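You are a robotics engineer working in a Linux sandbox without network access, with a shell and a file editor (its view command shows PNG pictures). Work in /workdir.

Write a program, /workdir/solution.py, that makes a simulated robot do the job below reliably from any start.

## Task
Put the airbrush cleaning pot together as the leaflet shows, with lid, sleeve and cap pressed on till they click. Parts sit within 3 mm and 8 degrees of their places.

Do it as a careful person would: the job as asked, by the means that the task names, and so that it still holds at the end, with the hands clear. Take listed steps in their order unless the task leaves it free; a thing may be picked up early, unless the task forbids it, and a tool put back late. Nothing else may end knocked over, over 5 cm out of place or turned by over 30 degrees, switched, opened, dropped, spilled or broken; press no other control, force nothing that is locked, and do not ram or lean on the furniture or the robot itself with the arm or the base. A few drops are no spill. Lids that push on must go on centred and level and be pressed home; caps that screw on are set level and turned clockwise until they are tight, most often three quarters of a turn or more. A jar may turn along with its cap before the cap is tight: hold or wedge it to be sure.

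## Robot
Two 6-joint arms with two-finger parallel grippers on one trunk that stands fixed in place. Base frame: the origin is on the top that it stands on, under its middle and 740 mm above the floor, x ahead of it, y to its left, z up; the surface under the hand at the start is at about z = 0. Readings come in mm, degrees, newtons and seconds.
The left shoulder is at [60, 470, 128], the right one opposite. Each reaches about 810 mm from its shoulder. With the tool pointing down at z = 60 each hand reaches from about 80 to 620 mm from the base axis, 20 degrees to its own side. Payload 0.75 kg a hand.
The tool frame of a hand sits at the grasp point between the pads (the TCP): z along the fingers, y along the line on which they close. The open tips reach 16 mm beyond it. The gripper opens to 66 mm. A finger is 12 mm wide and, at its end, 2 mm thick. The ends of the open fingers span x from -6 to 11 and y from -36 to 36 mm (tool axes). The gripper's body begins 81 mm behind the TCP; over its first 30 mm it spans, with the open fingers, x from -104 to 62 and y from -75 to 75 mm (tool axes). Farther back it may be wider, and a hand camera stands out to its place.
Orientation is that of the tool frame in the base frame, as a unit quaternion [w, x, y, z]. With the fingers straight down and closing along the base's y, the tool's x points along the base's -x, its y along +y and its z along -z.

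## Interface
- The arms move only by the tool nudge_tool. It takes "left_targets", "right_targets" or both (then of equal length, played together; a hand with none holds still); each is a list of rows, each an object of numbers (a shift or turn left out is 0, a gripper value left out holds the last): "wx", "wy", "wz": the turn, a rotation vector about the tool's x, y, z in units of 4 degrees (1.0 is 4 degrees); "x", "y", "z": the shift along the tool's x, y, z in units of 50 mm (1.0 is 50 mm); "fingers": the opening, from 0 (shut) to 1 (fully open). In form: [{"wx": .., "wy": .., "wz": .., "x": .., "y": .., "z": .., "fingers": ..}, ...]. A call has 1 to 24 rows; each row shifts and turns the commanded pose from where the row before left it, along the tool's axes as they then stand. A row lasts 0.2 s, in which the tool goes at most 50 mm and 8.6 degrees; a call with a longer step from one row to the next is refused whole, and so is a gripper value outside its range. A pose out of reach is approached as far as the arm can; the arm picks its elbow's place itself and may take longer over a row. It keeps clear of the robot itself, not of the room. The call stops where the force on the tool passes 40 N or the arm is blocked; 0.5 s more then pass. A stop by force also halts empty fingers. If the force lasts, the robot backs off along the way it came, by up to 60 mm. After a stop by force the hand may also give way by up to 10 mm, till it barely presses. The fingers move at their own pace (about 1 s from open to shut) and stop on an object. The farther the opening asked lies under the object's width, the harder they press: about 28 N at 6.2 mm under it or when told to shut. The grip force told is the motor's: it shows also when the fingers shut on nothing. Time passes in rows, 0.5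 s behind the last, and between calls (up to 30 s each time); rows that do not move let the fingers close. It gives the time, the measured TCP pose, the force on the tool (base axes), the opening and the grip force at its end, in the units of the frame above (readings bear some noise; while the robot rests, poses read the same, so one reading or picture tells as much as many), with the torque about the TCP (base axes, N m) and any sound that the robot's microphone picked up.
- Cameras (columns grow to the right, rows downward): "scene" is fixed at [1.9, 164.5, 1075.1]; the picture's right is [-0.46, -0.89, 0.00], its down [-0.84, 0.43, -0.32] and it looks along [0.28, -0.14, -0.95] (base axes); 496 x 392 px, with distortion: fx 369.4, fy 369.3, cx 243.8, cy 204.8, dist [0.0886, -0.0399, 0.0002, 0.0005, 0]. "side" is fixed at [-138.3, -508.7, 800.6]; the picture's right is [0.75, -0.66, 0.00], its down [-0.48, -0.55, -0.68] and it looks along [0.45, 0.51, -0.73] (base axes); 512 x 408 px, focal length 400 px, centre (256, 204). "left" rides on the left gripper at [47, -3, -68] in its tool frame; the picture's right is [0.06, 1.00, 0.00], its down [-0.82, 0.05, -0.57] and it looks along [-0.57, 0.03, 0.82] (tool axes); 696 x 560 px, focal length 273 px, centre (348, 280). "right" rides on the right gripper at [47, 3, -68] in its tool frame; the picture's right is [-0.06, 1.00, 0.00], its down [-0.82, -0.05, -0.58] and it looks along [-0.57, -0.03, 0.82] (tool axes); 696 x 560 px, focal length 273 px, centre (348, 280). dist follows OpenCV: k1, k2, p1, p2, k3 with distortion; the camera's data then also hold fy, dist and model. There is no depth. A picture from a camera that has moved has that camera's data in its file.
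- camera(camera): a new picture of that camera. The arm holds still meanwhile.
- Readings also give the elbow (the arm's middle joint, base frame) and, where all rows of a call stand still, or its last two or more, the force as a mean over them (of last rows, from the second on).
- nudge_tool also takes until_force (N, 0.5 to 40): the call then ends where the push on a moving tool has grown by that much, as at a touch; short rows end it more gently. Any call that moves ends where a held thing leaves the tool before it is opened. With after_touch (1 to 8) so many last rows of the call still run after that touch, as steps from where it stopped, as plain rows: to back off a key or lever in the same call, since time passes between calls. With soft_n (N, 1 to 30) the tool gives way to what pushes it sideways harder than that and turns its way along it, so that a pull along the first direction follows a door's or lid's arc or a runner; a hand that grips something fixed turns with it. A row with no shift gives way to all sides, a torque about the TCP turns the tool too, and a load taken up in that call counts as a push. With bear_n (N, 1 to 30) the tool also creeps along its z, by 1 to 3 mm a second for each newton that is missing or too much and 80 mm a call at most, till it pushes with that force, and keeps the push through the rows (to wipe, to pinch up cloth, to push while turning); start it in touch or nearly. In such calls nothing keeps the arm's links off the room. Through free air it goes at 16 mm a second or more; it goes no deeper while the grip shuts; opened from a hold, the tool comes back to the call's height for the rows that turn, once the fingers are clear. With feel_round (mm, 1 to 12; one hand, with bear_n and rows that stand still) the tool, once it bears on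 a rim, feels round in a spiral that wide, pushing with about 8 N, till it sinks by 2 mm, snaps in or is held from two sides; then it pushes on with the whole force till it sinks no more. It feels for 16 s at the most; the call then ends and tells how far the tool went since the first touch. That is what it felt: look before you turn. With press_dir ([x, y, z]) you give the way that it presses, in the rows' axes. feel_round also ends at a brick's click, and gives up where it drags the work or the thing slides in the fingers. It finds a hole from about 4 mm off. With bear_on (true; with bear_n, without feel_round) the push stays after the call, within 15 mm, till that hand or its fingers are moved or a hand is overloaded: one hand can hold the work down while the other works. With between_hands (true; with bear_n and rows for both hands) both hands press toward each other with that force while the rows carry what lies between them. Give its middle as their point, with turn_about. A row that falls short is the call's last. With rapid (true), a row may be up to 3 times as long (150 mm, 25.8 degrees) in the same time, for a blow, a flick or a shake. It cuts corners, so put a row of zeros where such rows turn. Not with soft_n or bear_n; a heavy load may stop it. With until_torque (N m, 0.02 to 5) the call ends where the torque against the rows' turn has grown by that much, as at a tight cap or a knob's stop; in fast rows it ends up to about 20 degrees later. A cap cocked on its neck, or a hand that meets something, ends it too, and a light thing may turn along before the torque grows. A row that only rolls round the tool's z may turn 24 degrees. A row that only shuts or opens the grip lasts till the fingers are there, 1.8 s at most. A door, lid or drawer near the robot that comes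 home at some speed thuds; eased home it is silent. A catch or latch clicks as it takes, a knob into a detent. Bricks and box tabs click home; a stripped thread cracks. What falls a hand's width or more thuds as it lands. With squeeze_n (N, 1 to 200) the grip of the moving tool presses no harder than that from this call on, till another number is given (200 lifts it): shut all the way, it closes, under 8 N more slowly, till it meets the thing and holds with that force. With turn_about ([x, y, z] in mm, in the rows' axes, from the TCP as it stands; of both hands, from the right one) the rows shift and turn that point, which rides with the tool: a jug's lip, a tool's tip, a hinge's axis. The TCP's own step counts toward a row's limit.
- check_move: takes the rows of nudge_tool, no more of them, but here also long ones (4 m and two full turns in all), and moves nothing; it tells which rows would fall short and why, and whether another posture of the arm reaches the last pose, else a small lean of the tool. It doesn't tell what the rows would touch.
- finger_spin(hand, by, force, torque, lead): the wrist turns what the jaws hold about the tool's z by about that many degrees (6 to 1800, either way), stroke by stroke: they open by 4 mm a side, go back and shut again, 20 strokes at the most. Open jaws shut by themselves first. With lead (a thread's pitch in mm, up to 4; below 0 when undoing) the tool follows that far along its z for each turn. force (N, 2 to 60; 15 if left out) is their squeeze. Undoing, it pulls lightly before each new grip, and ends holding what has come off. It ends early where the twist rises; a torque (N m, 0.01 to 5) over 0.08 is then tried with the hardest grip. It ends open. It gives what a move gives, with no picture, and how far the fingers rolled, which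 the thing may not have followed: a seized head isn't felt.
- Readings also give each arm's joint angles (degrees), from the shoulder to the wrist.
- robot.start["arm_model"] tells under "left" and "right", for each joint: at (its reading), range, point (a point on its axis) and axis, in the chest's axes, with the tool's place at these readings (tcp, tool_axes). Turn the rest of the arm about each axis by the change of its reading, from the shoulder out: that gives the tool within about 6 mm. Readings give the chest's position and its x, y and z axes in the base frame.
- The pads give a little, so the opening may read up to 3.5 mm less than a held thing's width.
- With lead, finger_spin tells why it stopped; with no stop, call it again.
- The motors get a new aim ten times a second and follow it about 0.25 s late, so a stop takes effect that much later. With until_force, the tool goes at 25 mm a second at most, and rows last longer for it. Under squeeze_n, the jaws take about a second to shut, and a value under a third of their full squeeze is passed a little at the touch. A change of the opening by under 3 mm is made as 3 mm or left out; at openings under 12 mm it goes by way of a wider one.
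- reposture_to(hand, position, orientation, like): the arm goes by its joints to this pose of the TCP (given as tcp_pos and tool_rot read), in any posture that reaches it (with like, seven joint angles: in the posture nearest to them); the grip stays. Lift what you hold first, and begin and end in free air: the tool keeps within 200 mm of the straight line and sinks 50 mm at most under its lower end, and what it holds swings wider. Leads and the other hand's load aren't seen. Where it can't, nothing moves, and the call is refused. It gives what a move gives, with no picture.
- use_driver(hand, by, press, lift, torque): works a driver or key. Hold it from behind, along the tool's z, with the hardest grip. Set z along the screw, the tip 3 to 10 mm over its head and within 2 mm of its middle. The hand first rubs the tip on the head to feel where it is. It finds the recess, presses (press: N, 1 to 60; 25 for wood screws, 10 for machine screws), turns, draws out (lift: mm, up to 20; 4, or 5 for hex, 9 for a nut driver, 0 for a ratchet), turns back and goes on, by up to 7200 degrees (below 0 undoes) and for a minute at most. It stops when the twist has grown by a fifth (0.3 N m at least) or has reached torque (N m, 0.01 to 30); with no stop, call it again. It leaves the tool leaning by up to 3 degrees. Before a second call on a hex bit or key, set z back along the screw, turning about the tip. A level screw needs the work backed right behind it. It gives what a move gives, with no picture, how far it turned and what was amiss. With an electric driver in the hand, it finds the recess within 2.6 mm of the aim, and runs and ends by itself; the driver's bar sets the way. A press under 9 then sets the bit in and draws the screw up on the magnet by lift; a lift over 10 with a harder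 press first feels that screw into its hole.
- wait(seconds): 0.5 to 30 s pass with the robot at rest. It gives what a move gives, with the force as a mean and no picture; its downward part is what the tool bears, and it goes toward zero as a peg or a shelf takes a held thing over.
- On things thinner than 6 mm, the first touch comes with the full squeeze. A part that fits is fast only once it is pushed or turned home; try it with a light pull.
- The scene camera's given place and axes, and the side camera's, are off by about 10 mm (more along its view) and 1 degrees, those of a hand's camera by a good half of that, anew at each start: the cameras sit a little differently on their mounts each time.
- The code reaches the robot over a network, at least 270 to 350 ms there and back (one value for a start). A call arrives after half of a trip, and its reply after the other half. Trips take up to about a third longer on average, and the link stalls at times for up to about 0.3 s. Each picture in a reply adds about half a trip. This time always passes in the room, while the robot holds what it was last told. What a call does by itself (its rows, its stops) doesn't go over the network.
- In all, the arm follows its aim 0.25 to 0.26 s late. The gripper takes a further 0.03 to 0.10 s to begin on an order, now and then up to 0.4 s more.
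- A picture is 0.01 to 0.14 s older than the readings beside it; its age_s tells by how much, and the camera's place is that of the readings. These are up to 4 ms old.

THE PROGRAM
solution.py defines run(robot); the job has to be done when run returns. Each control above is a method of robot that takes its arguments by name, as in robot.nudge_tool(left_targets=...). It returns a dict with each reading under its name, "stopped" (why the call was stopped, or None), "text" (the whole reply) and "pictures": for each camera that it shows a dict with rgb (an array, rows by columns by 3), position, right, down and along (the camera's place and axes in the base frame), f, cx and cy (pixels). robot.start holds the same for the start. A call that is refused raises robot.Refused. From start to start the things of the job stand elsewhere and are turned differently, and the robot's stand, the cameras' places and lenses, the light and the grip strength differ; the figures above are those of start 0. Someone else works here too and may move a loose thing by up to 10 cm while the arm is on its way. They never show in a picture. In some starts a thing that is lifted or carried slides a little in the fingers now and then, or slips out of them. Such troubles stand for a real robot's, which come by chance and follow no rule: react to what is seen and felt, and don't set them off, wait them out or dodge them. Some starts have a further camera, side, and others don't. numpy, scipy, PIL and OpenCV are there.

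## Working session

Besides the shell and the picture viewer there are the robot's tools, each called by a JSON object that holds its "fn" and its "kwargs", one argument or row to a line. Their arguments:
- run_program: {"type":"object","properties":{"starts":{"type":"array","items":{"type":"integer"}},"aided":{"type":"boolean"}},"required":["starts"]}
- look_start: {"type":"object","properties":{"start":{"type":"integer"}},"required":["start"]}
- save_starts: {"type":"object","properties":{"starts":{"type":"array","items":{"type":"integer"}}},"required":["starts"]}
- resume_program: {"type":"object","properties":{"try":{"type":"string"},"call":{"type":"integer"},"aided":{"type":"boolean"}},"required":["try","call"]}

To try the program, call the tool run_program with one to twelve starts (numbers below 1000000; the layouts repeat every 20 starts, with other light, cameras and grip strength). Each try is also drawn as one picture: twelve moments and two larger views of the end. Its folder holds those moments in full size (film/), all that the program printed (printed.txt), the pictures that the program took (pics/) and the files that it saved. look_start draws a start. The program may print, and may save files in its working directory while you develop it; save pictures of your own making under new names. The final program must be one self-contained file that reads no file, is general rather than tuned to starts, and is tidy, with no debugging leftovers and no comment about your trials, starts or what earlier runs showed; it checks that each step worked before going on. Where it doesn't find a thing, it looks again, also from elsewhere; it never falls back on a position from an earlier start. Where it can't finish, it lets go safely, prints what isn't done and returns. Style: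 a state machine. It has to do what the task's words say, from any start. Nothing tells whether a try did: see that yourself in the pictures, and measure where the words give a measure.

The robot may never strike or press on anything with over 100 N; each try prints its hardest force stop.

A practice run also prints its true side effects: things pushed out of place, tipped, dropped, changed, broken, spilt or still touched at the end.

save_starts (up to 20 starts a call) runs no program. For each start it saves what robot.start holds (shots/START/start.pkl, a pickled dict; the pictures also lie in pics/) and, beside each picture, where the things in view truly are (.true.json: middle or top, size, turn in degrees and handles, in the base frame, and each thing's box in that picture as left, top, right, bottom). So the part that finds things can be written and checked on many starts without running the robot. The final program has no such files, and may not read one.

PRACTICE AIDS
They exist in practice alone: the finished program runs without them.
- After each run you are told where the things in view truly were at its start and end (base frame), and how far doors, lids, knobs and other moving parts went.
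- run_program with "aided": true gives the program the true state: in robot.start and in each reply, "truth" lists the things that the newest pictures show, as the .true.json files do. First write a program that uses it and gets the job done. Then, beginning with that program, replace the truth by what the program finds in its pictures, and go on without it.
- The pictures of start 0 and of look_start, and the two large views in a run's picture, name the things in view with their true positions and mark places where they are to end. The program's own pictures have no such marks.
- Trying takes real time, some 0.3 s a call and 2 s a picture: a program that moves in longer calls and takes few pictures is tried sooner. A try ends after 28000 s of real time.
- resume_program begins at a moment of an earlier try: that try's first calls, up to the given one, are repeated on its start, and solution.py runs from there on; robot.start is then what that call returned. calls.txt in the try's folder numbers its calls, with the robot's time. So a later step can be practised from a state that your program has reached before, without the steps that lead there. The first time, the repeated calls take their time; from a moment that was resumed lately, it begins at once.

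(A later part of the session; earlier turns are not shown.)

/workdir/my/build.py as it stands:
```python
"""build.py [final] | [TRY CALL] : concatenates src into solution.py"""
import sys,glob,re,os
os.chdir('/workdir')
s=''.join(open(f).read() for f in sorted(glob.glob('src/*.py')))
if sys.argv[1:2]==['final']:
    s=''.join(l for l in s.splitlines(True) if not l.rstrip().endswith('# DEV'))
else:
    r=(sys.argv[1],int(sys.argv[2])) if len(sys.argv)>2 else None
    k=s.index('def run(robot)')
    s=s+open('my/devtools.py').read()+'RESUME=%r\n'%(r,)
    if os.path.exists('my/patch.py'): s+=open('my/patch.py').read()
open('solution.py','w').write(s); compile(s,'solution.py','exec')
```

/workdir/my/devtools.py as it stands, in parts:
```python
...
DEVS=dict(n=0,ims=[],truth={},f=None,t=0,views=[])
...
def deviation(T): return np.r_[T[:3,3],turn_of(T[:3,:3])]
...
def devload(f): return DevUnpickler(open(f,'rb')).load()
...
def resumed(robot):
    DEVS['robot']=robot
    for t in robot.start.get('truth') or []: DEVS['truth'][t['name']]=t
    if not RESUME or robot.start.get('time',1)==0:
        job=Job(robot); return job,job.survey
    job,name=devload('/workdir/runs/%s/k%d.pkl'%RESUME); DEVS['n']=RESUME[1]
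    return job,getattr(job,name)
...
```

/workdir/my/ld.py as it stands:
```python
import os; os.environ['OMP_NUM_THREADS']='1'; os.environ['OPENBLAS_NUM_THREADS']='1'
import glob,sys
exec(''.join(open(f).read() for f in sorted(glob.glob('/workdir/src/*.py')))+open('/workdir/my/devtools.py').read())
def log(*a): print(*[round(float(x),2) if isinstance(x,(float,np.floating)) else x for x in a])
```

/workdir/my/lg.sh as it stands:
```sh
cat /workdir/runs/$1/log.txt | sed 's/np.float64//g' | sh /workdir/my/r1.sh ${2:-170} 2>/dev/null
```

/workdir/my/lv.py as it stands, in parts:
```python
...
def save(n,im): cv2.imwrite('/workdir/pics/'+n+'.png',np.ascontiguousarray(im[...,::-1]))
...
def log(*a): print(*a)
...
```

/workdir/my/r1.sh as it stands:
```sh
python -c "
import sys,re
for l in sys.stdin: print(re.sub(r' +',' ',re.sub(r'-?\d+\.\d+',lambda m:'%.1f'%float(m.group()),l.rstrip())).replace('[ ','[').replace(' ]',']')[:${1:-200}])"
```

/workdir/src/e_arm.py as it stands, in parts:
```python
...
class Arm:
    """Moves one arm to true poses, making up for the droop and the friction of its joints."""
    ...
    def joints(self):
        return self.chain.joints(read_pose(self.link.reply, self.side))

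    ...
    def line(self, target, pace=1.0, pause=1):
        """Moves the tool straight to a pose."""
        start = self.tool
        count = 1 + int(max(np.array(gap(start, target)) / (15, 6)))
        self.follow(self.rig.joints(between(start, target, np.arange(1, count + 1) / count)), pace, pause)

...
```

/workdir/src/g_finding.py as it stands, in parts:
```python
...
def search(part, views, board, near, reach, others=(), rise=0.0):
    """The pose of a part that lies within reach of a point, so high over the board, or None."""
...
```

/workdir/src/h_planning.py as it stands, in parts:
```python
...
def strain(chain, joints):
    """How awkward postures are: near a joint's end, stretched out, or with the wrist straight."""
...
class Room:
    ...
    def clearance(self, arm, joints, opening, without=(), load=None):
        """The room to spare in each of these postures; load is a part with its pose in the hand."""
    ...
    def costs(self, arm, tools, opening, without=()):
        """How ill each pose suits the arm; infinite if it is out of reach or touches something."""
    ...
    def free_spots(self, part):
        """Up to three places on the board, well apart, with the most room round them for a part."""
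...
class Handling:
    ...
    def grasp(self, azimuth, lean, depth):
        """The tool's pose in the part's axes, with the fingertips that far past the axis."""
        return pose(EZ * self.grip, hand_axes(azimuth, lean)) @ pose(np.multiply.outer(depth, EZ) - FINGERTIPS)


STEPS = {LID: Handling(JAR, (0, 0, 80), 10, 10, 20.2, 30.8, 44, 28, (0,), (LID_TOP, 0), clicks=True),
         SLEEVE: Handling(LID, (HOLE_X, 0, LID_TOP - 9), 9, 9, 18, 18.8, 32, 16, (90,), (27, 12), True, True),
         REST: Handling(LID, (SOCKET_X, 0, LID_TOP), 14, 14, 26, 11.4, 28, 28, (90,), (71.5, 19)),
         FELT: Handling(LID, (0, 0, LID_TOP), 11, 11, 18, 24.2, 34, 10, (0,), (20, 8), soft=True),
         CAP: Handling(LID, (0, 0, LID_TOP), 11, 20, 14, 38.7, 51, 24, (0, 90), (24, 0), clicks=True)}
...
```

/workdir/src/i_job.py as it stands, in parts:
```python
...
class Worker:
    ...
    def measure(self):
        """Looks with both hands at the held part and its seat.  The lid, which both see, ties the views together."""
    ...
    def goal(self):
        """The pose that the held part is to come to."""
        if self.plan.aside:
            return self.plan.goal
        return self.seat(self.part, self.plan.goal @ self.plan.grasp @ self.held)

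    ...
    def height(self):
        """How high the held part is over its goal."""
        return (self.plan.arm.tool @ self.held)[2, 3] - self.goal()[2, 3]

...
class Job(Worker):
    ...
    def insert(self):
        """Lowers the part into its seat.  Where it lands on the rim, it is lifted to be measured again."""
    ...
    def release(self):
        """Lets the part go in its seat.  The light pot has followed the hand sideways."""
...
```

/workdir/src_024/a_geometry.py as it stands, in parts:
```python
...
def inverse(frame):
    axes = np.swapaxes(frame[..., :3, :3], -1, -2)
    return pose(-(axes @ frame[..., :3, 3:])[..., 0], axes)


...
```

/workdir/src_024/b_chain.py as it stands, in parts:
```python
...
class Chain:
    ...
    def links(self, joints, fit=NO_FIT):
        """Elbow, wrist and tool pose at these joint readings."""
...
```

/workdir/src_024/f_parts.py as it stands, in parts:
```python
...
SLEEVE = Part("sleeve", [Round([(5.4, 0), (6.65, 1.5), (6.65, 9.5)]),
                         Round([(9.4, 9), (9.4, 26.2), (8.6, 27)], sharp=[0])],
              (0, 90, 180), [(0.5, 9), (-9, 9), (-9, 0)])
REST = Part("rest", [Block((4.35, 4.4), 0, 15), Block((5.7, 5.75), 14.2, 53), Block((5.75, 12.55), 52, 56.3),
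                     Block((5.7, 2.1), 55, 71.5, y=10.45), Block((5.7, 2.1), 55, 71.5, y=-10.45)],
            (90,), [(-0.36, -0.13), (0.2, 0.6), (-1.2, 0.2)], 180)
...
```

```bash
cd /workdir; sh my/lg.sh 027_start11 220 | grep -v search | head -24; sh my/lg.sh 027_start4 200 | grep -v search | sed -n 1,34p; for s in 6 10; do echo START $s; sh my/lg.sh 027_start$s 150 | grep -E "peck|pushed|lowered|TROUBLE|plan|JAM"; done
```

```text
== survey None call 0 t 0
== find None call 37 t 70.7
== approach lid call 37 t 70.7
 0 spot jar 1.0 0.5 0.7 0.4
plan lid left 1.5 False lean 0 bend104 q4 -1 q5 57 q6 17 | lean 0 bend 58 q4 -1 q5 84 q6 -14 |
 1 spot lid 1.0 1.0 0.4 0.1
== pick lid call 42 t 96.0
grip [0.1 0.4 1.] 30.9 26.4 [-1.3 1.3 -0.9]
 2 held lid [(0.9)] [-0.2 -0.1 0.3 -0.1 0.1 -0.] 30.9 25.4
== carry lid call 52 t 108.4
 3 held lid [(0.9)] [-0.2 -0.1 0.3 -0.1 0.1 -0.1] 30.9 25.9
== aim lid call 54 t 113.8
watch lean 50 bend117 q4 -38 q5 32 q6 51 | 228.8
 call 56 {} stopped in row 17 (right hand): the arm was blocked; the commanded pose is now the measured one ['the right upper arm leant on something, up to 20 N']
TROUBLE Trouble('the right arm was stopped: stopped in row 17 (right hand): the arm was blocked; the commanded pose is now the measured one')
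== recover lid call 56 t 119.7
 call 57 {'seconds': 1.0} None ['the right upper arm leant on something, up to 6 N']
== find lid call 58 t 123.1
== carry lid call 59 t 126.5
 4 held lid [(0.9)] [-0.2 -0.1 0.3 -0.0 0.1 -0.1] 30.9 25.4
== aim lid call 61 t 128.2
watch lean 50 bend117 q4 -38 q5 32 q6 51 | 228.8
 call 63 {} stopped in row 17 (right hand): the arm was blocked (upper arm on something outside); the commanded pose is now the measured one ['the right upper arm leant on something, up to 19 N']
TROUBLE Trouble('the right arm was stopped: stopped in row 17 (right hand): the arm was blocked (upper arm on something outside); the commanded pose is now the measured one')
== survey None call 0 t 0
== find None call 37 t 71.8
== approach lid call 37 t 71.8
 0 spot jar 0.9 0.2 0.4 0.2
plan lid left 2.0 False lean 10 bend108 q4 14 q5 50 q6 -71 | lean 10 bend 59 q4 -5 q5 74 q6 45 |
 1 spot lid 0.0 0.0 1.5 0.0
plan lid left 1.9 False lean 10 bend 90 q4 12 q5 55 q6 -64 | lean 10 bend 59 q4 -5 q5 74 q6 45 |
 2 spot lid 1.0 1.0 0.3 0.1
== pick lid call 46 t 107.2
grip [0.2 -0.2 0.6] 30.3 28.7 [5.9 -10.7 0.5]
 3 held lid [(1.0)] [0.2 -0.1 0.1 -0.2 -0.1 -0.2] 30.3 28.9
== carry lid call 55 t 118.3
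 4 held lid [(0.9)] [-0.1 0.0 0.1 -0.2 -0.3 -2.2] 30.3 28.9
== aim lid call 58 t 129.4
watch lean 50 bend110 q4 48 q5 46 q6 -72 | 235.3
== insert lid call 61 t 138.4
 5 held lid [(0.9)] [-0.1 0.0 0.1 -0.3 -0.3 -2.3] 30.3 28.6
 6 side lid 0.9 [-1.1 0.2 -0.5 -0.1 -0.1 -0.1]
 7 jar jar 0.8 [0.1 1.2 1.7 -0.0 -0.1 -0.]
peck (0, 0) 8 [-1.4 -2.1 12.3] [-1.4 -1.3 10.4] [-0.9 -0.8 9.1] end [-0.2 -0.1 -0.2 -0.2 0.4 0.1] [6.1 -13.8 3.4]
== release lid call 72 t 149.0
== check lid call 77 t 159.8
 8 sits lid [(0.9), (0.9), (0.9)] [0.3 0.3 -0.4 -0.3 -0.0 -0.1]
 TRUTH lid [0.0, 0.0, 50.0] y-91.0 t0; jar [251. -7. 57.]
== press lid call 80 t 163.7
press left lean 8 bend 58 q4 0 q5 74 q6 14 |
 9 lid lid [(0.9)] [-0.0 -0.2 -0.4 -0.0 -0.0 0.0]
touch [-0.0 -0.6 0.8] [-2.8 7.9 2.6]
 push 12 [1.2 -3.1 12.4] [0.1 -0.1 0.1 -0.2 -0.0 -0.1] 0
 push 18 [4. -10. 21.3] [0.1 -0.0 0.1 -0.2 0.1 0.1] 0
 call 103 {} None ['heard: snap']
 push 24 [1. 0.2 18.6] [0.1 0.1 0.0 -0.1 0.1 -0.0] 1
pressed [-1.2 1.5 0.1] [-3.4 6.9 -3.5]
== check lid call 105 t 200.1
START 6
plan lid left 4.7 False lean 35 bend 78 q4 33 q5 80 q6 -127 | lean 35 bend 51 q4 -3 q5 46 q6 9 |
peck (0, 0) 29 [0.3 -0.7 12.1] [1.1 1.9 10.2] [0.6 1.2 10.3] end [0.6 0.0 5.6 0.0 -0.1 0.1] [0.2 -1.6 3.7]
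pushed [-0.2 -0.2 1.1 -0.0 0.0 0.2] [1.8 -2.3 0.4]
lowered [0.6 -0.1 1.2 0.2 -0.4 0.1] [2.6 -5.4 6.5]
plan sleeve right 6.8 False lean 30 bend111 q4 -22 q5 68 q6 -35 | lean 60 bend 81 q4 63 q5 84 q6 -118 |
peck (0, 0) 21 [0.1 0.5 9.7] [0.5 0.1 9.3] [0.5 -0.3 8.8] end [-0.5 -0.2 8.6 -0.2 -0.0 0.1] [-0.3 -2.4 6.4]
pushed [-1. 1.9 2.3 0.8 0.9 0.1] [-10.2 -5. -1.3]
lowered [-0.5 1.3 1.5 0.5 0.6 0.0] [6.3 0. 7.3]
plan rest left 6.1 False lean 42 bend129 q4 59 q5 52 q6 48 | lean 48 bend 68 q4 -40 q5 39 q6 61 |
peck (0, 0) 18 [0.3 -0.6 14.5] [0.6 -1.1 14.4] [0.5 -1.3 14.5] end [1.3 0.4 14.5 0.1 -0.4 -0.0] [2.4 -2.7 4.9]
peck (0, 0) 21 [0.8 -0.8 14.7] [0.7 -0.8 14.5] [-0.6 -0.0 14.1] end [0.4 -0.0 14.1 0.2 -0.5 -0.1] [2.7 -0.4 3.5]
peck (0, 0) 23 [-0.0 0.6 15.9] [0.0 0.6 14.5] [-0.1 0.5 14.1] end [0.1 0.3 14.1 -0.1 -0.4 0.2] [1.3 0.6 6.4]
peck (0, 0) 24 [0.9 0.7 14.9] [0.1 -0.0 14.1] [0.2 -0.2 14.2] end [0.4 0.7 14.3 -0.3 -0.3 0.2] [1.9 0.5 6.6]
peck (0.5, 0) 29 [1.2 -0.3 14.7] [0.6 -0.1 14.3] [-0.8 0.0 14.1] end [0.1 -0.5 14.1 0.0 0.0 -0.3] [1.7 -1.7 5.2]
peck (-0.5, 0) 20 [-1.0 -0.9 17.1] [-1.7 0.4 14.1] [-1.5 0.6 13.9] end [1. 0.8 14.3 0.1 -0.4 0.1] [-1.3 -0.1 3.9]
peck (0, 0.5) 30 [-0.1 1.0 15.] [-0.1 0.9 14.1] [-0.2 0.7 14.] end [0.7 1.1 14.0 -0.1 -0.4 0.2] [2.6 -1.3 7.9]
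peck (0, -0.5) 26 [0.0 -0.4 14.8] [0.0 -0.6 14.4] [0.3 -1.3 14.5] end [2.2 0.5 14.6 -0.1 -0.7 0.2] [7.3 -6.1 9.1]
peck (0, 0) 26 [0.2 -0.1 15.4] [-0.5 0.6 13.9] [-0.2 0.9 13.7] end [-0.6 -0.0 13.6 0.1 0.0 -0.3] [-9.9 12.8 1.9]
pushed [-4.8 -0.8 5.5 -0.1 1.1 0.3] [5.3 -6.1 -0.3]
lowered [-4.7 -0.8 3.1 0.1 0.8 0.3] [3.6 -4.2 2.7]
pushed [-5.1 -0.6 0.5 -0.1 1.0 0.9] [7.2 -9.3 1.7]
lowered [-4.5 -1.0 0.8 0.0 0.6 1.2] [6.2 -6.5 7.1]
plan felt right 1.8 False lean 0 bend 65 q4 4 q5 70 q6 -119 | lean 0 bend 61 q4 4 q5 83 q6 -38 |
peck (0, 0) 38 [0.8 0.3 11.7] [0.6 0.3 11.4] [-0.3 -1.1 10.8] end [1.2 -0.2 0.3 -0.4 -0.6 0.1] [9.8 12. 16.1]
plan cap right 0.9 False lean 10 bend100 q4 -6 q5 49 q6 56 | lean 10 bend 72 q4 9 q5 70 q6 -32 |
peck (0, 0) 28 [0.2 0.3 11.8] [0.5 0.5 11.2] [0.4 0.2 10.8] end [0.1 0.0 10.2 -0.1 -0.2 -0.1] [2.8 3.4 4.2]
pushed [-0.8 0.8 6.5 0.1 0.2 -0.1] [2.9 3. 0.4]
lowered [-0.1 1.0 1.4 -0.0 -0.2 0.3] [3.7 3.6 8.7]
START 10
plan lid left 2.5 False lean 20 bend108 q4 -10 q5 33 q6 32 | lean 20 bend 55 q4 -2 q5 62 q6 13 |
peck (0, 0) 21 [-0.5 0.6 10.8] [0.8 -0.4 9.0] [0.8 -0.3 9.0] end [0.7 -0.5 2.7 -0.2 -0.4 -0.1] [4.8 -9.6 4.9]
plan sleeve right 0.9 False lean 10 bend 98 q4 0 q5 47 q6 -5 | lean 10 bend 61 q4 1 q5 72 q6 -10 |
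peck (0, 0) 15 [-0.1 0.8 13.1] [-0.2 0.7 9.1] [-0.2 0.6 8.9] end [0.1 -0.5 2.0 -0.0 -0.1 -0.2] [10.5 12.8 6.2]
plan rest left 6.3 False lean 42 bend127 q4 65 q5 48 q6 50 | lean 48 bend 85 q4 -49 q5 38 q6 75 |
peck (0, 0) 22 [0.0 0.9 14.9] [0.2 0.7 14.4] [0.1 0.6 14.3] end [0.4 0.7 14.3 0.1 -0.3 0.4] [-0.9 3.5 7.5]
peck (0, 0) 14 [-0.3 0.8 15.4] [0.5 0.3 14.5] [0.6 0.1 14.6] end [0.7 1.0 14.7 0.2 -0.0 0.1] [-2.5 5.1 4.3]
peck (0, 0) 19 [-0.0 0.1 16.6] [-1.3 0.8 14.3] [-1.0 0.2 14.5] end [0.6 -0.5 14.5 0.3 -0.4 -0.2] [0.5 0.5 5.9]
peck (0, 0) 36 [-0.2 0.5 26.7] [-0.1 0.8 26.4] end [0.3 0.0 14.7 0.1 -0.3 -0.0] [3.9 -3. 10.5]
peck (0.5, 0) 33 [-0.0 -0.3 14.6] [0.1 -0.3 14.4] [0.1 -0.1 14.4] end [0.1 0.0 14.4 0.1 -0.2 0.1] [4.7 -6.7 7.5]
peck (-0.5, 0) 37 [0.7 0.1 14.8] [-1.9 0.8 14.2] [-2.0 0.8 14.2] end [-0.7 -2.0 14.0 0.1 -0.0 -0.3] [-5.7 8.8 4.4]
peck (0, 0.5) 25 [-0.1 0.1 14.8] [-0.2 -0.1 14.5] [-0.1 -0.2 14.4] end [0.4 0.0 14.4 0.2 -0.3 0.1] [4.9 -1.8 7.6]
peck (0, -0.5) 27 [1.2 -0.1 28.4] [1.1 -0.0 28.1] end [0.6 0.0 15.3 0.1 -0.1 -0.1] [-0.1 0. 6.5]
peck (0, 0) 36 [-0.3 -0.1 14.9] [-1.3 1.2 13.8] [-1.3 1.1 13.7] end [-0.9 -0.6 13.7 0.3 -0.1 -0.3] [2.6 -0.8 7.7]
pushed [-3.5 -1.0 8.8 0.5 0.6 -0.4] [0.3 0.6 -4.6]
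lowered [-3.5 -0.2 6.7 0.9 0.3 -0.2] [4.2 -2.5 4.]
pushed [-4.1 0.6 5.2 1.4 0.5 -0.4] [3.8 -1.7 -2.8]
plan felt left 3.0 False lean 20 bend 79 q4 -3 q5 42 q6 15 | lean 20 bend 49 q4 -9 q5 69 q6 36 |
plan felt left 9.4 False lean 36 bend 83 q4 18 q5 21 q6 157 | lean 54 bend 84 q4 -62 q5 35 q6 86 |
plan felt left 3.0 False lean 20 bend 67 q4 3 q5 47 q6 -0 | lean 20 bend 49 q4 -9 q5 69 q6 36 |
peck (0, 0) 14 [1.6 -0.6 18.8] [1.2 -0.3 18.6] end [0.9 -1.0 17.9 -0.1 -0.5 -0.1] [-3.4 2. 1.4]
peck (0, 0) 19 [0.3 -0.4 11.6] [0.3 -0.1 11.2] [0.3 -0.1 10.9] end [-0.8 0.0 9.6 0.2 -0.2 0.1] [5.2 -5.1 4.7]
pushed [-1.8 0.6 7.8 0.4 0.1 -0.1] [5.8 -8.5 0.6]
lowered [-1.3 0.5 8.1 0.3 -0.1 0.0] [6.7 -8.8 7.2]
pushed [-2.7 0.1 5.8 0.2 0.3 -0.1] [4.4 -6.2 0.3]
lowered [-1.8 0.0 4.6 0.2 -0.1 -0.3] [1.4 -2.8 4.]
pushed [-1.6 0.3 3.4 0.5 -0.1 -0.1] [9.9 -16.8 7.4]
plan cap right 1.1 False lean 20 bend 96 q4 1 q5 36 q6 -5 | lean 20 bend 63 q4 3 q5 61 q6 -11 |
peck (0, 0) 16 [0.1 -0.7 11.6] [0.5 -0.1 11.1] [0.3 0.4 9.4] end [0.5 0.3 6. -0.1 -0.3 -0.] [8.1 11.8 2.2]
pushed [-0.9 0.2 6.0 -0.1 0.4 0.0] [-5.8 -10.6 -5.3]
```

View /workdir/runs/027_start11/film.png

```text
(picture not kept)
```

```bash
cd /workdir && cat > my/q1.py <<'E'
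exec(open('my/lv.py').read())
import glob,json
for k in sorted(int(f.split('/k')[-1][:-4]) for f in glob.glob('runs/027_start11/k*.pkl')):
    job,name=devload('runs/027_start11/k%d.pkl'%k); r=job.link.reply
    if name=='recover': print(k,r['right_joint angles'],r['right_elbow'],job.arms[1].chain.links(job.arms[1].joints)[1],r['right_tcp_pos'])
for s in range(20):
    st=pickle.load(open('shots/%d/start.pkl'%s,'rb')); print(s,{k:np.round(p['position']).tolist() for k,p in st['pictures'].items() if k in('scene','side')}, st['right_elbow'],st['left_elbow'])
E
python my/q1.py; ls shots/11/pics; ls runs/027_start11/pics | head -30
```

```text
56 [67.0, -31.9, 0.0, 129.0, -26.6, 46.4, 32.9] [17.8, -569.1, 414.0] [ 134.21 -295.16  376.96] [241.0, -209.6, 231.5]
63 [72.3, -31.4, 0.0, 129.9, -28.0, 43.5, 36.2] [28.0, -569.9, 415.0] [ 118.53 -287.85  371.05] [217.8, -187.9, 229.5]
70 [75.8, -31.2, 0.0, 131.9, -30.2, 40.1, 39.4] [34.0, -571.0, 415.2] [ 106.49 -285.4   359.47] [201.1, -175.7, 222.0]
77 [62.2, -32.5, 0.0, 127.0, 10.7, 37.4, -13.6] [7.9, -568.0, 413.0] [ 147.62 -303.71  389.05] [197.2, -161.5, 257.9]
84 [62.3, -32.5, 0.0, 126.3, 10.5, 39.0, -13.4] [7.9, -568.2, 413.0] [ 147.39 -303.34  393.34] [195.6, -162.8, 259.9]
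91 [63.5, -32.3, 0.0, 127.5, 10.8, 36.9, -13.6] [11.1, -567.9, 413.0] [ 143.97 -301.13  385.87] [190.0, -158.3, 254.1]
98 [62.7, -32.4, 0.0, 127.4, 10.7, 37.9, -13.1] [8.9, -567.9, 412.8] [ 146.14 -302.69  387.15] [193.0, -161.8, 253.6]
105 [62.0, -32.5, 0.0, 127.4, 11.1, 38.1, -14.1] [8.2, -568.0, 412.9] [ 148.4  -304.42  387.39] [195.7, -163.9, 253.6]
112 [62.8, -32.4, 0.0, 126.1, 9.4, 39.5, -12.3] [10.1, -568.1, 412.9] [ 146.75 -301.89  393.69] [194.6, -162.9, 258.5]
119 [61.1, -32.7, 0.0, 126.5, 10.0, 40.4, -12.9] [6.0, -567.9, 413.0] [ 150.56 -306.    392.53] [200.0, -169.6, 255.3]
126 [61.7, -32.6, 0.0, 126.6, 10.6, 39.9, -13.4] [6.8, -567.9, 412.9] [ 149.46 -304.4   392.04] [196.9, -166.3, 255.8]
133 [62.1, -32.5, 0.0, 126.7, 9.6, 39.3, -12.3] [8.0, -568.2, 413.0] [ 148.47 -304.07  391.02] [197.7, -165.8, 255.6]
140 [62.5, -32.5, 0.0, 127.6, 10.9, 37.5, -13.6] [9.0, -568.0, 413.0] [ 146.51 -303.02  386.45] [194.4, -162.0, 253.4]
0 {'scene': [2.0, 164.0, 1075.0], 'side': [-138.0, -509.0, 801.0]} [55.0, -474.1, 433.8] [17.0, 469.9, 430.9]
1 {'scene': [18.0, -142.0, 934.0], 'side': [601.0, -452.0, 748.0]} [91.1, -434.1, 430.1] [160.0, 340.1, 385.8]
2 {'scene': [2.0, -103.0, 961.0], 'side': [-274.0, 529.0, 652.0]} [120.2, -397.9, 419.0] [149.9, 307.0, 371.1]
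3 {'scene': [6.0, 75.0, 984.0], 'side': [-311.0, 808.0, 872.0]} [135.9, -376.9, 410.0] [174.0, 316.1, 366.9]
4 {'scene': [48.0, -41.0, 989.0], 'side': [-269.0, -479.0, 624.0]} [100.9, -437.8, 429.1] [171.0, 251.1, 310.0]
5 {'scene': [11.0, 124.0, 1065.0], 'side': [-338.0, -501.0, 1160.0]} [46.0, -480.0, 433.1] [16.9, 470.0, 431.1]
6 {'scene': [-114.0, -174.0, 1292.0], 'side': [478.0, 558.0, 743.0]} [92.8, -456.0, 432.0] [158.0, 283.2, 349.0]
7 {'scene': [-47.0, -0.0, 1028.0], 'side': [358.0, 643.0, 834.0]} [74.0, -459.9, 433.1] [17.0, 470.0, 431.0]
8 {'scene': [106.0, 152.0, 1034.0], 'side': [-23.0, -423.0, 822.0]} [103.0, -448.2, 430.0] [102.0, 470.0, 430.9]
9 {'scene': [94.0, 38.0, 1007.0], 'side': [-503.0, 954.0, 1195.0]} [133.0, -441.0, 423.9] [162.1, 273.9, 339.9]
10 {'scene': [29.0, -9.0, 975.0], 'side': [596.0, -300.0, 860.0]} [141.1, -369.0, 405.0] [134.9, 377.9, 409.9]
11 {'scene': [94.0, 1.0, 981.0], 'side': [-225.0, 542.0, 626.0]} [101.0, -423.0, 427.0] [197.0, 274.9, 320.0]
12 {'scene': [88.0, -4.0, 995.0], 'side': [-496.0, 737.0, 772.0]} [97.0, -441.1, 430.0] [149.0, 306.9, 371.0]
13 {'scene': [382.0, 132.0, 1419.0], 'side': [-112.0, 463.0, 926.0]} [34.0, -489.1, 432.0] [17.1, 470.1, 431.0]
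14 {'scene': [-214.0, 19.0, 1268.0], 'side': [421.0, 1284.0, 1043.0]} [107.8, -414.1, 425.0] [168.9, 257.0, 319.0]
15 {'scene': [158.0, 4.0, 1010.0], 'side': [-345.0, 816.0, 766.0]} [118.0, -438.1, 426.9] [188.2, 291.9, 340.9]
16 {'scene': [-106.0, -15.0, 1084.0], 'side': [470.0, -501.0, 914.0]} [93.0, -462.9, 431.9] [105.9, 469.8, 430.1]
17 {'scene': [508.0, -0.0, 984.0], 'side': [-44.0, -400.0, 795.0]} [124.0, -439.0, 425.0] [161.1, 276.1, 341.9]
18 {'scene': [45.0, -64.0, 956.0], 'side': [519.0, 558.0, 733.0]} [103.9, -435.1, 429.0] [168.9, 263.9, 326.1]
19 {'scene': [-86.0, -283.0, 1082.0], 'side': [-525.0, 642.0, 1107.0]} [67.1, -470.0, 434.0] [101.0, 469.8, 430.9]
000_left.json
000_left.png
000_left.true.json
000_right.json
000_right.png
000_right.true.json
000_scene.json
000_scene.png
000_scene.true.json
000_side.json
000_side.png
000_side.true.json
000_left.json
000_left.png
000_right.json
000_right.png
000_scene.json
000_scene.png
000_side.json
000_side.png
006_scene.json
006_scene.png
008_left.json
008_left.png
011_left.json
011_left.png
013_left.json
013_left.png
016_left.json
016_left.png
018_left.json
018_left.png
021_left.json
021_left.png
023_left.json
023_left.png
029_right.json
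029_right.png
031_right.json
031_right.png
034_right.json
034_right.png
```

```bash
cd /workdir && cat runs/02[67]_*/log.txt | grep "  call" | sed 's/call [0-9]*//; s/[0-9]\+/N/g' | sort | uniq -c | sort -rn | cut -c1-220; grep -H TROUBLE runs/027_*/log.txt | grep -v "start11\|start4/" | cut -c1-150; cat > my/pk.py <<'E'
"""pk.py PART GLOB : first-contact places of all pecks"""
exec(open('my/lv.py').read())
import glob,re
name=sys.argv[1]; rim=STEPS[globals()[name.upper()]].entry
im=np.full((800,800,3),255,np.uint8)
for v in np.arange(-2,2.1,.5):
    c=(150,)*3 if v==0 else (225,)*3; p=int(400+v*180); cv2.line(im,(p,0),(p,800),c); cv2.line(im,(0,p),(800,p),c)
for run in sorted(r for g in sys.argv[2:] for r in glob.glob('runs/'+g)):
    L=open(run+'/log.txt').read().splitlines(); ts=sorted(int(f.split('/t')[-1][:-4]) for f in glob.glob(run+'/t*.pkl')); out=[]
    for i,l in enumerate(L):
        if l.startswith('== insert '+name):
            k=int(l.split()[4]); pk=[m for m in L[i+1:i+9] if m.startswith('peck')]
            if not pk: continue
            off=np.array(eval(re.search(r'\(.*?\)',pk[0]).group()))
            T=np.array(devload(run+'/t%d.pkl'%min(t for t in ts if t>k))['trace']); T[:,:2]+=off
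            job,_=devload(run+'/k%d.pkl'%k)
            n=np.argmax(T[:,2]<rim+.6)
            if n==0: continue
            low=T[n:,2].min(); p=T[n,:2]
            nxt=[m for m in L[i+1:] if m.startswith('==')][0]; ok='release' in nxt
            out.append('%s %.1f,%.1f:%.1f%s'%(job.plan.arm.side[0],*p,low,'*' if ok else ''))
            c=(0,160,0) if ok else (0,0,255) if low<rim-.2 else (255,0,0)
            P=(int(400+p[0]*180),int(400-p[1]*180)); cv2.circle(im,P,5,c,-1); cv2.putText(im,run.split('start')[1],(P[0]+6,P[1]+4),0,.4,c)
    print(run[5:],*out,sep=' | ')
save('g1',im)
E
python my/pk.py rest '02[67]_*'
```

```text
     42        {} None ['heard: snap']
     40        {} None ['hardest press of base, trunk or arm so far: N N']
     11        {} stopped in row N (right hand): the arm was blocked (upper arm on something outside); the commanded pose is now the measured one ['the right upper arm leant on something, up to N N', 'hardest press of ba
     11        {'squeeze_n': N} None ['hardest press of base, trunk or arm so far: N N']
     10        {'seconds': N.N} None ['the right upper arm leant on something, up to N N', 'hardest press of base, trunk or arm so far: N N']
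      5        {} None ['the right upper arm leant on something, up to N N', 'hardest press of base, trunk or arm so far: N N']
      2        {} stopped in row N (right hand): the arm was blocked; the commanded pose is now the measured one ['the right upper arm leant on something, up to N N']
      2        {'seconds': N.N} None ['the right upper arm leant on something, up to N N']
      1        {} stopped in row N (right hand): the arm was blocked (upper arm on something outside); the commanded pose is now the measured one ['the right upper arm leant on something, up to N N']
      1        {} None ['left hand out of reach, approached as far as the arm can: row N (row N: joint N at its end (N is at the shoulder); short by N.N mm and N.N degrees)']
      1        {} None ['heard: thud']
      1        {'squeeze_n': N} None ["left hand out of reach, approached as far as the arm can: row N (row N: the arm can't take that pose from this posture; short by N.N mm and N.N degrees)"]
runs/027_start1/log.txt:TROUBLE Trouble('the pot is not where it was') 
026_start0 | l -0.2,0.8:13.1*
026_start1 | l 0.1,-0.7:14.4 | l 0.0,0.4:13.6*
026_start2 | l -0.3,-0.1:12.8 | l -1.1,0.5:13.6*
026_start3 | l -0.7,0.1:13.2*
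027_start1 | l -1.5,-0.8:1.6*
027_start10 | l 0.2,0.7:14.3 | l 0.4,0.3:14.5 | l -1.3,0.8:14.3 | l 0.0,-1.0:14.4 | l -1.9,0.8:14.0 | l -0.2,-0.1:14.4 | l -1.3,1.2:13.7*
027_start11
027_start12 | l 0.2,-0.6:12.4 | l -0.6,0.0:11.6*
027_start13 | l 0.7,0.1:0.4*
027_start14 | l 0.1,-0.1:13.4*
027_start4
027_start5 | l -0.6,2.5:6.2*
027_start6 | l 0.1,-0.2:14.4 | l 0.7,-0.8:14.0 | l 0.0,0.6:14.0 | l 0.1,-0.0:14.1 | l 0.6,-0.1:14.1 | l -1.7,0.4:13.9 | l -0.1,0.9:13.9 | l 0.0,-0.6:14.4 | l -0.5,0.6:13.6*
027_start7 | l 0.4,1.1:12.8*
027_start8 | l -0.4,-0.2:12.3*
027_start9 | l 0.2,-0.5:14.5 | l 0.2,0.5:14.2 | l -0.7,0.0:13.6*
```

View /workdir/pics/g1.png

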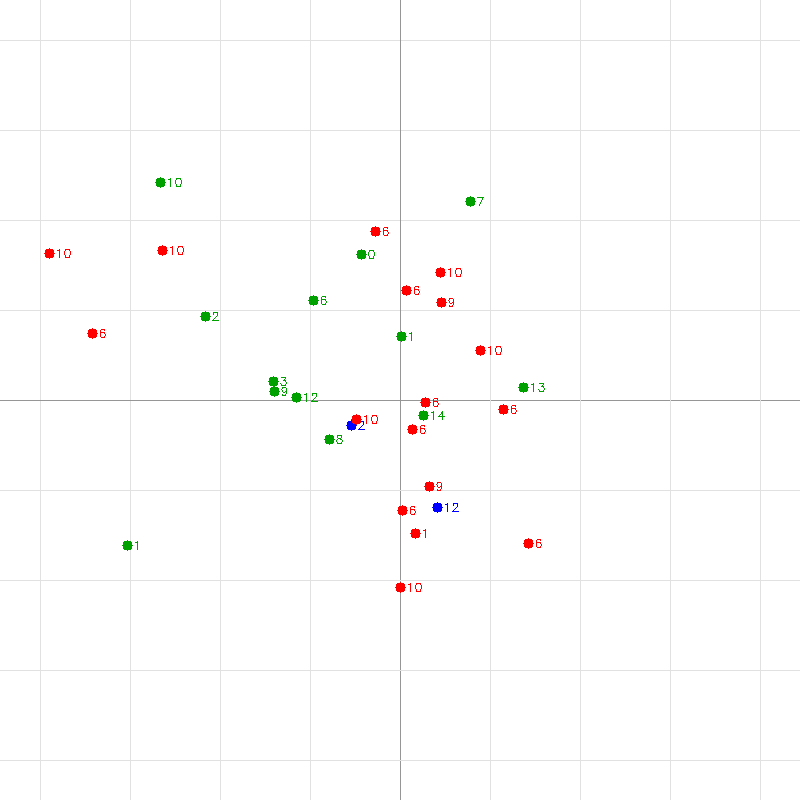

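```bash
cd /workdir && grep -B6 -A3 -H "out of reach" runs/02[67]_*/log.txt | cut -c1-260; sh my/lg.sh 027_start1 | grep -B8 -A12 TROUBLE; cat > my/q1.py <<'E'
exec(open('my/lv.py').read())
import glob
ks=sorted(int(f.split('/k')[-1][:-4]) for f in glob.glob('runs/027_start4/k*.pkl'))
job,name=devload('runs/027_start4/k%d.pkl'%ks[-3]); room=job.room; print(name,job.part.name)
for p,T in room.places.items(): print(p.name,T[:3,3],T[:3,2])
P=room.places[SLEEVE]; step=STEPS[SLEEVE]
for arm in room.arms:
  for lean in (-66,-58,-50,28,35,42,48,54,60,66,78,90):
    az=np.arange(0,360,10); G=step.grasp(az,lean,0.5); picks=P@G
    ok=(np.abs(picks[:,2,1])<.3)&(picks[:,2,2]<-.4)
    q=arm.rig.joints(picks[ok])
    if ok.any():
        c=room.costs(arm,picks[ok],step.opening,room.arms); i=len(q)//2
        print(arm.side,lean,q[i].round(),strain(arm.chain,q).min().round(1),room.clearance(arm,q,step.opening,room.arms).max().round(1),c.min().round(1))
print(room.free_spots(SLEEVE))
E
python my/q1.py; cat > my/patch.py <<'E'
_lower=Arm.lower
def lower(self,target,point,rim):
    _lower(self,target,point,rim)
    job=DEVS['job']
    if job.part is REST and job.held is not None and job.height()>13.5:
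        before=deviation(inverse(job.goal()) @ self.tool @ job.held)
        held,places=job.held,dict(job.room.places); self.relax=lambda:None
        job.measure(); del self.relax
        log('CONTACT',before,deviation(inverse(job.goal()) @ self.tool @ job.held))
Arm.lower=lower
def run(robot):
    job,state=resumed(robot); DEVS['job']=job
    job.release=job.finish=lambda:None
    job.release.__name__='end'
    job.AIMS=[(0,0)]*6
    job.plan.turn_back=lambda:sys.exit()
    for _ in range(5):
        if job.insert()!=job.insert: break
E
grep "== insert rest" runs/027_start6/log.txt runs/027_start10/log.txt | head -20
```

```text
runs/027_start14/log.txt-   37 lid lid [np.float64(0.9)] [ 0.21 -0.08  0.03  0.25 -0.12 -0.53]
runs/027_start14/log.txt-   38 side lid 0.95 [ 0.18 -0.46 -0.17 -0.15 -0.01  0.01]
runs/027_start14/log.txt-   39 held felt [np.float64(0.92)] [-0.35 -0.02  0.62  0.12  1.05 -0.09] 17.2 7.7
runs/027_start14/log.txt-   40 held felt [np.float64(0.92)] [-0.35 -0.02  0.62  0.12  1.05 -0.09] 17.2 7.7
runs/027_start14/log.txt-peck (0, 0) 29 [ 0.14  1.1  22.1 ] [1.68 4.43 3.49] [0.98 3.41 1.24] end [-0.74  1.35  0.31  0.02  0.56  0.04] [ 6.2 -4.3 12.6]
runs/027_start14/log.txt-== release felt call 327 t 521.3
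runs/027_start14/log.txt:      call 329 {'squeeze_n': 200} None ["left hand out of reach, approached as far as the arm can: row 1 (row 1: the arm can't take that pose from this posture; short by 0.0 mm and 3.0 degrees)"]
runs/027_start14/log.txt-== check felt call 332 t 531.5
runs/027_start14/log.txt-   41 lid lid [np.float64(0.87)] [-2.71 -2.29  0.06 -0.13  0.04 -7.37]
runs/027_start14/log.txt-   42 sits felt [np.float64(1.0), np.float64(1.0), np.float64(0.53)] [-0.12  0.11  0.3  -0.1  -0.14 -0.  ]
--
runs/027_start6/log.txt-== survey None call 0 t 0
runs/027_start6/log.txt:      call 20 {} None ['left hand out of reach, approached as far as the arm can: row 5 (row 5: joint 5 at its end (1 is at the shoulder); short by 5.0 mm and 0.0 degrees)']
runs/027_start6/log.txt-     search jar [ 357.3 -105.4   12. ] [361.24 -98.43  11.83] 0 1 0.83 0.59
runs/027_start6/log.txt-     search lid [322.3 134.6  12. ] [323.28 137.49  11.91] 31 1 0.93 0.99
runs/027_start6/log.txt-     search lid [322.3 134.6  12. ] [323.27 137.5   11.89] -149 1 0.76 0.95
 push 12 [3.7 -6.7 12.7] [-0. -0. 0. 0. -0. -0.2] 2
 push 18 [5.5 -9.6 20.4] [-0.0 -0.0 0.1 0. -0.1 -0.2] 2
 push 24 [-0.3 -1.4 19.2] [-0.1 -0.2 0.5 0.0 -0.4 -0.2] 2
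 call 478 {} None ['heard: snap']
 push 30 [3.1 -6.3 28.3] [-0.1 -0.2 0.5 0.0 -0.4 -0.2] 3
pressed [-0.9 -1.7 0.4] [1.6 -4.5 -0.4]
== check cap call 480 t 762.8
 57 lid lid [(0.5), (0.5), (0.5)] [0.2 0.5 -0.1 0.0 0.2 0.3]
TROUBLE Trouble('the pot is not where it was')
== recover cap call 483 t 769.0
== find cap call 486 t 774.8
 search lid [318.2 48.2 92.] [292.1 41.7 92.3] 92 1 0.6 0.5
 search lid [318.2 48.2 92.] [292.1 41.7 92.3] 86 1 0.6 0.6
 search lid [318.2 48.2 92.] [292.1 41.7 92.3] -91 1 0.6 0.6
== check cap call 492 t 790.3
 58 lid lid [(1.0)] [0.0 0.1 -0.0 0.1 -0.1 1.4]
 59 sits cap [(0.9), (0.9), (0.6)] [-0.1 -0.0 0.4 0.9 -0.2 -0.]
 TRUTH lid [0.0, 0.0, 49.0] y-90.0 t0; sleeve [0.0, -32.0, 54.0] y-138.0 t0; rest [0.0, 32.0, 85.0] y-90.0 t0; filter [0.0, -1.0, 59.0] y-154.0 t0; cap [0.0, 0.0, 61.0] y
== tick_off cap call 494 t 800.1
== find cap call 494 t 800.1
== inspect None call 494 t 800.1
recover sleeve
jar [252.52  -6.57  11.7 ] [ 0. -0.  1.]
sleeve [ 172.14 -148.     21.02] [0.41 0.91 0.  ]
rest [234.32 299.36  17.78] [-0.96 -0.29  0.  ]
felt [ 306.11 -164.68   12.05] [0. 0. 1.]
cap [ 350.49 -106.29   11.67] [-0. -0.  1.]
lid [252.59  -6.58  91.7 ] [ 0. -0.  1.]
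left -66 [-75.  46.  58. -16.  58.  49.] 0.1 -3.6 inf
left -58 [-73.  43.  67. -27.  48.  58.] 0.1 -13.3 inf
left -50 [-71.  41.  75. -41.  42.  72.] 0.3 -29.2 inf
left 28 [-65.  44.  84. -84.  47. -73.] 1.0 -48.8 inf
left 35 [-66.  43.  80. -70.  46. -86.] 0.8 -39.9 inf
left 42 [-67.  43.  75. -57.  47. -99.] 0.6 -33.6 inf
left 48 [ -68.   44.   70.  -46.   51. -109.] 0.5 -33.4 inf
left 54 [ -69.   46.   64.  -37.   56. -118.] 0.5 -42.9 inf
left 60 [ -71.   48.   57.  -29.   62. -125.] 0.4 -40.0 inf
left 66 [ -72.   52.   48.  -23.   70. -132.] 0.5 -34.7 inf
left 78 [ -74.   69.   11.  -14.   96. -142.] 1.6 -10.8 inf
left 90 [ -77.   70.   11.   -6.  105. -143.] inf -1.2 inf
right -66 [  70.   27.   94.   -0.   85. -176.] 2.7 -2.6 inf
right -58 [  70.   33.   87.    0.   94. -176.] 2.9 -13.3 inf
right -50 [  69.   38.   80.    1.  103. -176.] 3.1 -29.2 inf
right 28 [ 67.  56.  60.   6. 127.  -3.] inf -48.8 inf
right 35 [ 67.  51.  66.   6. 120.  -3.] 2.6 -39.9 inf
right 42 [ 66.  45.  72.   6. 112.  -4.] 0.9 -33.6 inf
right 48 [ 66.  41.  77.   6. 106.  -4.] 0.1 -33.4 inf
right 54 [66. 36. 83.  7. 99. -4.] 0.0 -42.9 inf
right 60 [66. 32. 88.  7. 92. -4.] 0.0 -40.0 inf
right 66 [65. 28. 93.  7. 85. -5.] 0.0 -34.7 inf
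right 78 [ 65.  19. 104.   8.  71.  -6.] 0.0 -10.8 inf
right 90 [ 65.  12. 115.  10.  56.  -7.] 0.0 5.3 0.2
[array([333.43, 131.45,  12.  ]), array([198.02, 142.22,  12.  ]), array([ 194.28, -218.07,   12.  ])]
runs/027_start6/log.txt:== insert rest call 245 t 406.6
runs/027_start6/log.txt:== insert rest call 267 t 430.0
runs/027_start6/log.txt:== insert rest call 292 t 456.5
runs/027_start6/log.txt:== insert rest call 319 t 485.3
runs/027_start6/log.txt:== insert rest call 347 t 515.0
runs/027_start6/log.txt:== insert rest call 380 t 549.7
runs/027_start6/log.txt:== insert rest call 404 t 575.1
runs/027_start6/log.txt:== insert rest call 438 t 611.0
runs/027_start6/log.txt:== insert rest call 468 t 642.5
runs/027_start10/log.txt:== insert rest call 211 t 358.0
runs/027_start10/log.txt:== insert rest call 237 t 385.2
runs/027_start10/log.txt:== insert rest call 255 t 404.3
runs/027_start10/log.txt:== insert rest call 278 t 429.0
runs/027_start10/log.txt:== insert rest call 318 t 471.3
runs/027_start10/log.txt:== insert rest call 355 t 510.5
runs/027_start10/log.txt:== insert rest call 396 t 553.1
runs/027_start10/log.txt:== insert rest call 425 t 583.6
runs/027_start10/log.txt:== insert rest call 456 t 616.2
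```

```bash
cd /workdir && sh my/lg.sh 027_start14 | grep -A22 "approach felt"; cat > my/q1.py <<'E'
exec(open('my/lv.py').read())
d=devload('runs/027_start14/t327.pkl'); print(np.array(d['trace']).round(1), d['joints'])
import glob
ks=sorted(int(f.split('/k')[-1][:-4]) for f in glob.glob('runs/027_start14/k*.pkl'))
for k in ks:
  if 280<k<335:
    job,name=devload('runs/027_start14/k%d.pkl'%k); a=job.arms[0]; print(k,name,job.link.reply['left_joint angles'],a.aim-a.joints,a.chain.low,a.chain.high)
E
python my/q1.py; python my/build.py 027_start6 245
```

```text
== approach felt call 281 t 460.9
plan felt left 5.3 False lean 42 bend 93 q4 -59 q5 31 q6 86 | lean 42 bend 70 q4 -36 q5 44 q6 55 |
 33 spot felt 0.9 0.6 0.5 0.0
== pick felt call 284 t 466.5
grip [-0.1 0.6 -0.8] 19.5 7.6 [-1.4 1.9 5.]
 34 held felt [(0.8), (0.8), (0.8), (0.8)] [-1.8 -0.0 1.3 -0.1 3.2 0.1] 17.2 7.1
== carry felt call 290 t 475.8
 35 held felt [(1.0)] [-1.8 0.2 1.3 0.6 2.1 -0.5] 17.2 8.0
 36 lid lid [(0.9)] [-0.5 0.2 -0.1 -0. -0.0 0.6]
== aim felt call 292 t 480.9
watch lean 30 bend 81 q4 14 q5 60 q6 -32 | 194.5
== insert felt call 295 t 488.3
 37 lid lid [(0.9)] [0.2 -0.1 0.0 0.2 -0.1 -0.5]
 38 side lid 0.9 [0.2 -0.5 -0.2 -0.1 -0.0 0.0]
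 39 held felt [(0.9)] [-0.3 -0.0 0.6 0.1 1.1 -0.1] 17.2 7.7
 40 held felt [(0.9)] [-0.3 -0.0 0.6 0.1 1.1 -0.1] 17.2 7.7
peck (0, 0) 29 [0.1 1.1 22.1] [1.7 4.4 3.5] [1.0 3.4 1.2] end [-0.7 1.4 0.3 0.0 0.6 0.0] [6.2 -4.3 12.6]
== release felt call 327 t 521.3
 call 329 {'squeeze_n': 200} None ["left hand out of reach, approached as far as the arm can: row 1 (row 1: the arm can't take that pose from this posture; short by 0.0 m
== check felt call 332 t 531.5
 41 lid lid [(0.9)] [-2.7 -2.3 0.1 -0.1 0.0 -7.4]
 42 sits felt [(1.0), (1.0), (0.5)] [-0.1 0.1 0.3 -0.1 -0.1 -0.]
 TRUTH lid [0.0, 0.0, 49.0] y-93.0 t0; sleeve [-2.0, -31.0, 54.0] y-177.0 t0; rest [2.0, 32.0, 85.0] y-93.0 t0; filter [0.0, 0.0, 59.0] y27.0 t0; jar [342. -44. 57.]
[[-1.8 -6.1 41.5  0.   0. ]
 [-2.1 -5.3 41.2  1.   0.6]
 [-2.2 -4.3 41.1  1.   1.6]
 [-1.9 -2.2 40.7  1.   2.2]
 [-2.3 -1.7 40.6  1.   3.1]
 [-1.8  0.1 40.5  1.   4. ]
 [-1.6  0.2 40.5  1.   5. ]
 [-1.3  0.5 40.4  1.   5.9]
 [-0.9  0.7 40.3  1.   6.8]
 [ 1.   2.3 29.3  1.   0. ]
 [ 1.   2.2 29.3  1.   1. ]
 [ 2.   1.2 29.   1.   1.7]
 [ 2.2  1.  29.   1.   2.7]
 [ 3.2 -1.3 30.   1.   4.7]
 [ 0.5 -1.7 29.6  1.   5.4]
 [ 0.2 -1.8 29.6  1.   6.4]
 [-0.7 -1.5 29.7  1.   7.4]
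 [-1.2 -1.5 29.6  1.   8.4]
 [-1.1 -1.3 29.6  1.   9.4]
 [-1.  -1.2 29.6  1.  10.4]
 [-0.6 -1.3 29.7  1.  11.4]
 [ 0.1  1.1 22.1  1.   4.8]
 [ 1.7  4.4  3.5  1.   0. ]
 [ 1.   3.4  1.2  1.   0. ]
 [ 0.8  2.9  1.1  1.   0.8]
 [ 1.   2.5  0.7  1.   1.4]
 [ 1.4  1.1  0.5  1.   2.3]
 [ 1.3  1.1  0.4  1.   3.1]
 [ 1.4  0.7  0.3  1.   4.1]] [-52.25  26.17  81.26 -37.42  43.64  56.69]
281 approach [50.9, 18.5, 0.0, 68.0, 19.6, 70.7, -40.4] [-0.06 -0.46 -0.95 -0.05  0.21 -0.21] [-175. -104.    2. -175. -105. -175.] [175.  70. 178. 175. 126. 175.]
284 pick [48.5, 20.8, 0.0, 101.6, 51.1, 35.7, -77.0] [-0.18 -0.45 -0.17 -0.03 -0.15  0.07] [-175. -104.    2. -175. -105. -175.] [175.  70. 178. 175. 126. 175.]
290 carry [48.8, 20.0, 0.0, 102.6, 50.8, 34.6, -75.4] [-0.08 -2.27 -0.92  0.14  0.21 -0.21] [-175. -104.    2. -175. -105. -175.] [175.  70. 178. 175. 126. 175.]
292 aim [51.9, 23.0, 0.0, 79.6, 39.0, 45.5, -56.1] [-0.19 -0.6  -0.16 -0.14 -0.21  0.21] [-175. -104.    2. -175. -105. -175.] [175.  70. 178. 175. 126. 175.]
295 insert [52.3, 23.3, 0.0, 79.4, 38.3, 45.5, -55.0] [ 0.05 -0.6  -0.16  0.14 -0.14  0.21] [-175. -104.    2. -175. -105. -175.] [175.  70. 178. 175. 126. 175.]
327 release [52.2, 26.2, 0.0, 81.2, 37.4, 43.8, -56.7] [-0.13 -2.5   0.17 -1.13 -0.92  0.24] [-175. -104.    2. -175. -105. -175.] [175.  70. 178. 175. 126. 175.]
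332 check [50.6, 22.7, 0.0, 84.1, 36.8, 46.2, -58.5] [-0.22 -2.23 -0.83  0.12  0.19 -0.16] [-175. -104.    2. -175. -105. -175.] [175.  70. 178. 175. 126. 175.]
```

{"fn": "resume_program", "kwargs": {
  "try": "027_start6",
  "call": 245,
  "aided": true
}}

```text
start 6: the program ran to its end; ended at 560 s after 149 calls; force stops 0; side effects: pot rest is still touched; picture: runs/028_start6/film.png
truly, at the start (base frame, mm): glass jar middle [298.0, -22.0, 57.0], turned -155.0 degrees; forked rest middle [271.0, 270.0, 18.0], turned -161.0 degrees; felt filter middle [451.0, -158.0, 22.0], turned -161.0 degrees; pot lid middle [323.0, 140.0, 26.0], turned 31.0 degrees; rubber inlet sleeve middle [286.0, -305.0, 21.0], turned -164.0 degrees; filter cap middle [292.0, -146.0, 24.0], turned 55.0 degrees; work board middle [330.0, 12.0, 12.0], turned -87.0 degrees; cleaning pot leaflet middle [627.0, 28.0, 133.0], turned -89.0 degrees
truly, at the end (base frame, mm): glass jar middle [363.0, -100.0, 57.0], turned -158.0 degrees; forked rest middle [362.0, -68.0, 167.0], turned -87.0 degrees; felt filter middle [451.0, -158.0, 22.0], turned -161.0 degrees; pot lid middle [363.0, -100.0, 106.0], turned -88.0 degrees; rubber inlet sleeve middle [364.0, -131.0, 111.0], turned -149.0 degrees; filter cap middle [292.0, -146.0, 24.0], turned 55.0 degrees; work board middle [330.0, 12.0, 12.0], turned -87.0 degrees; cleaning pot leaflet middle [627.0, 28.0, 133.0], turned -89.0 degrees
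```

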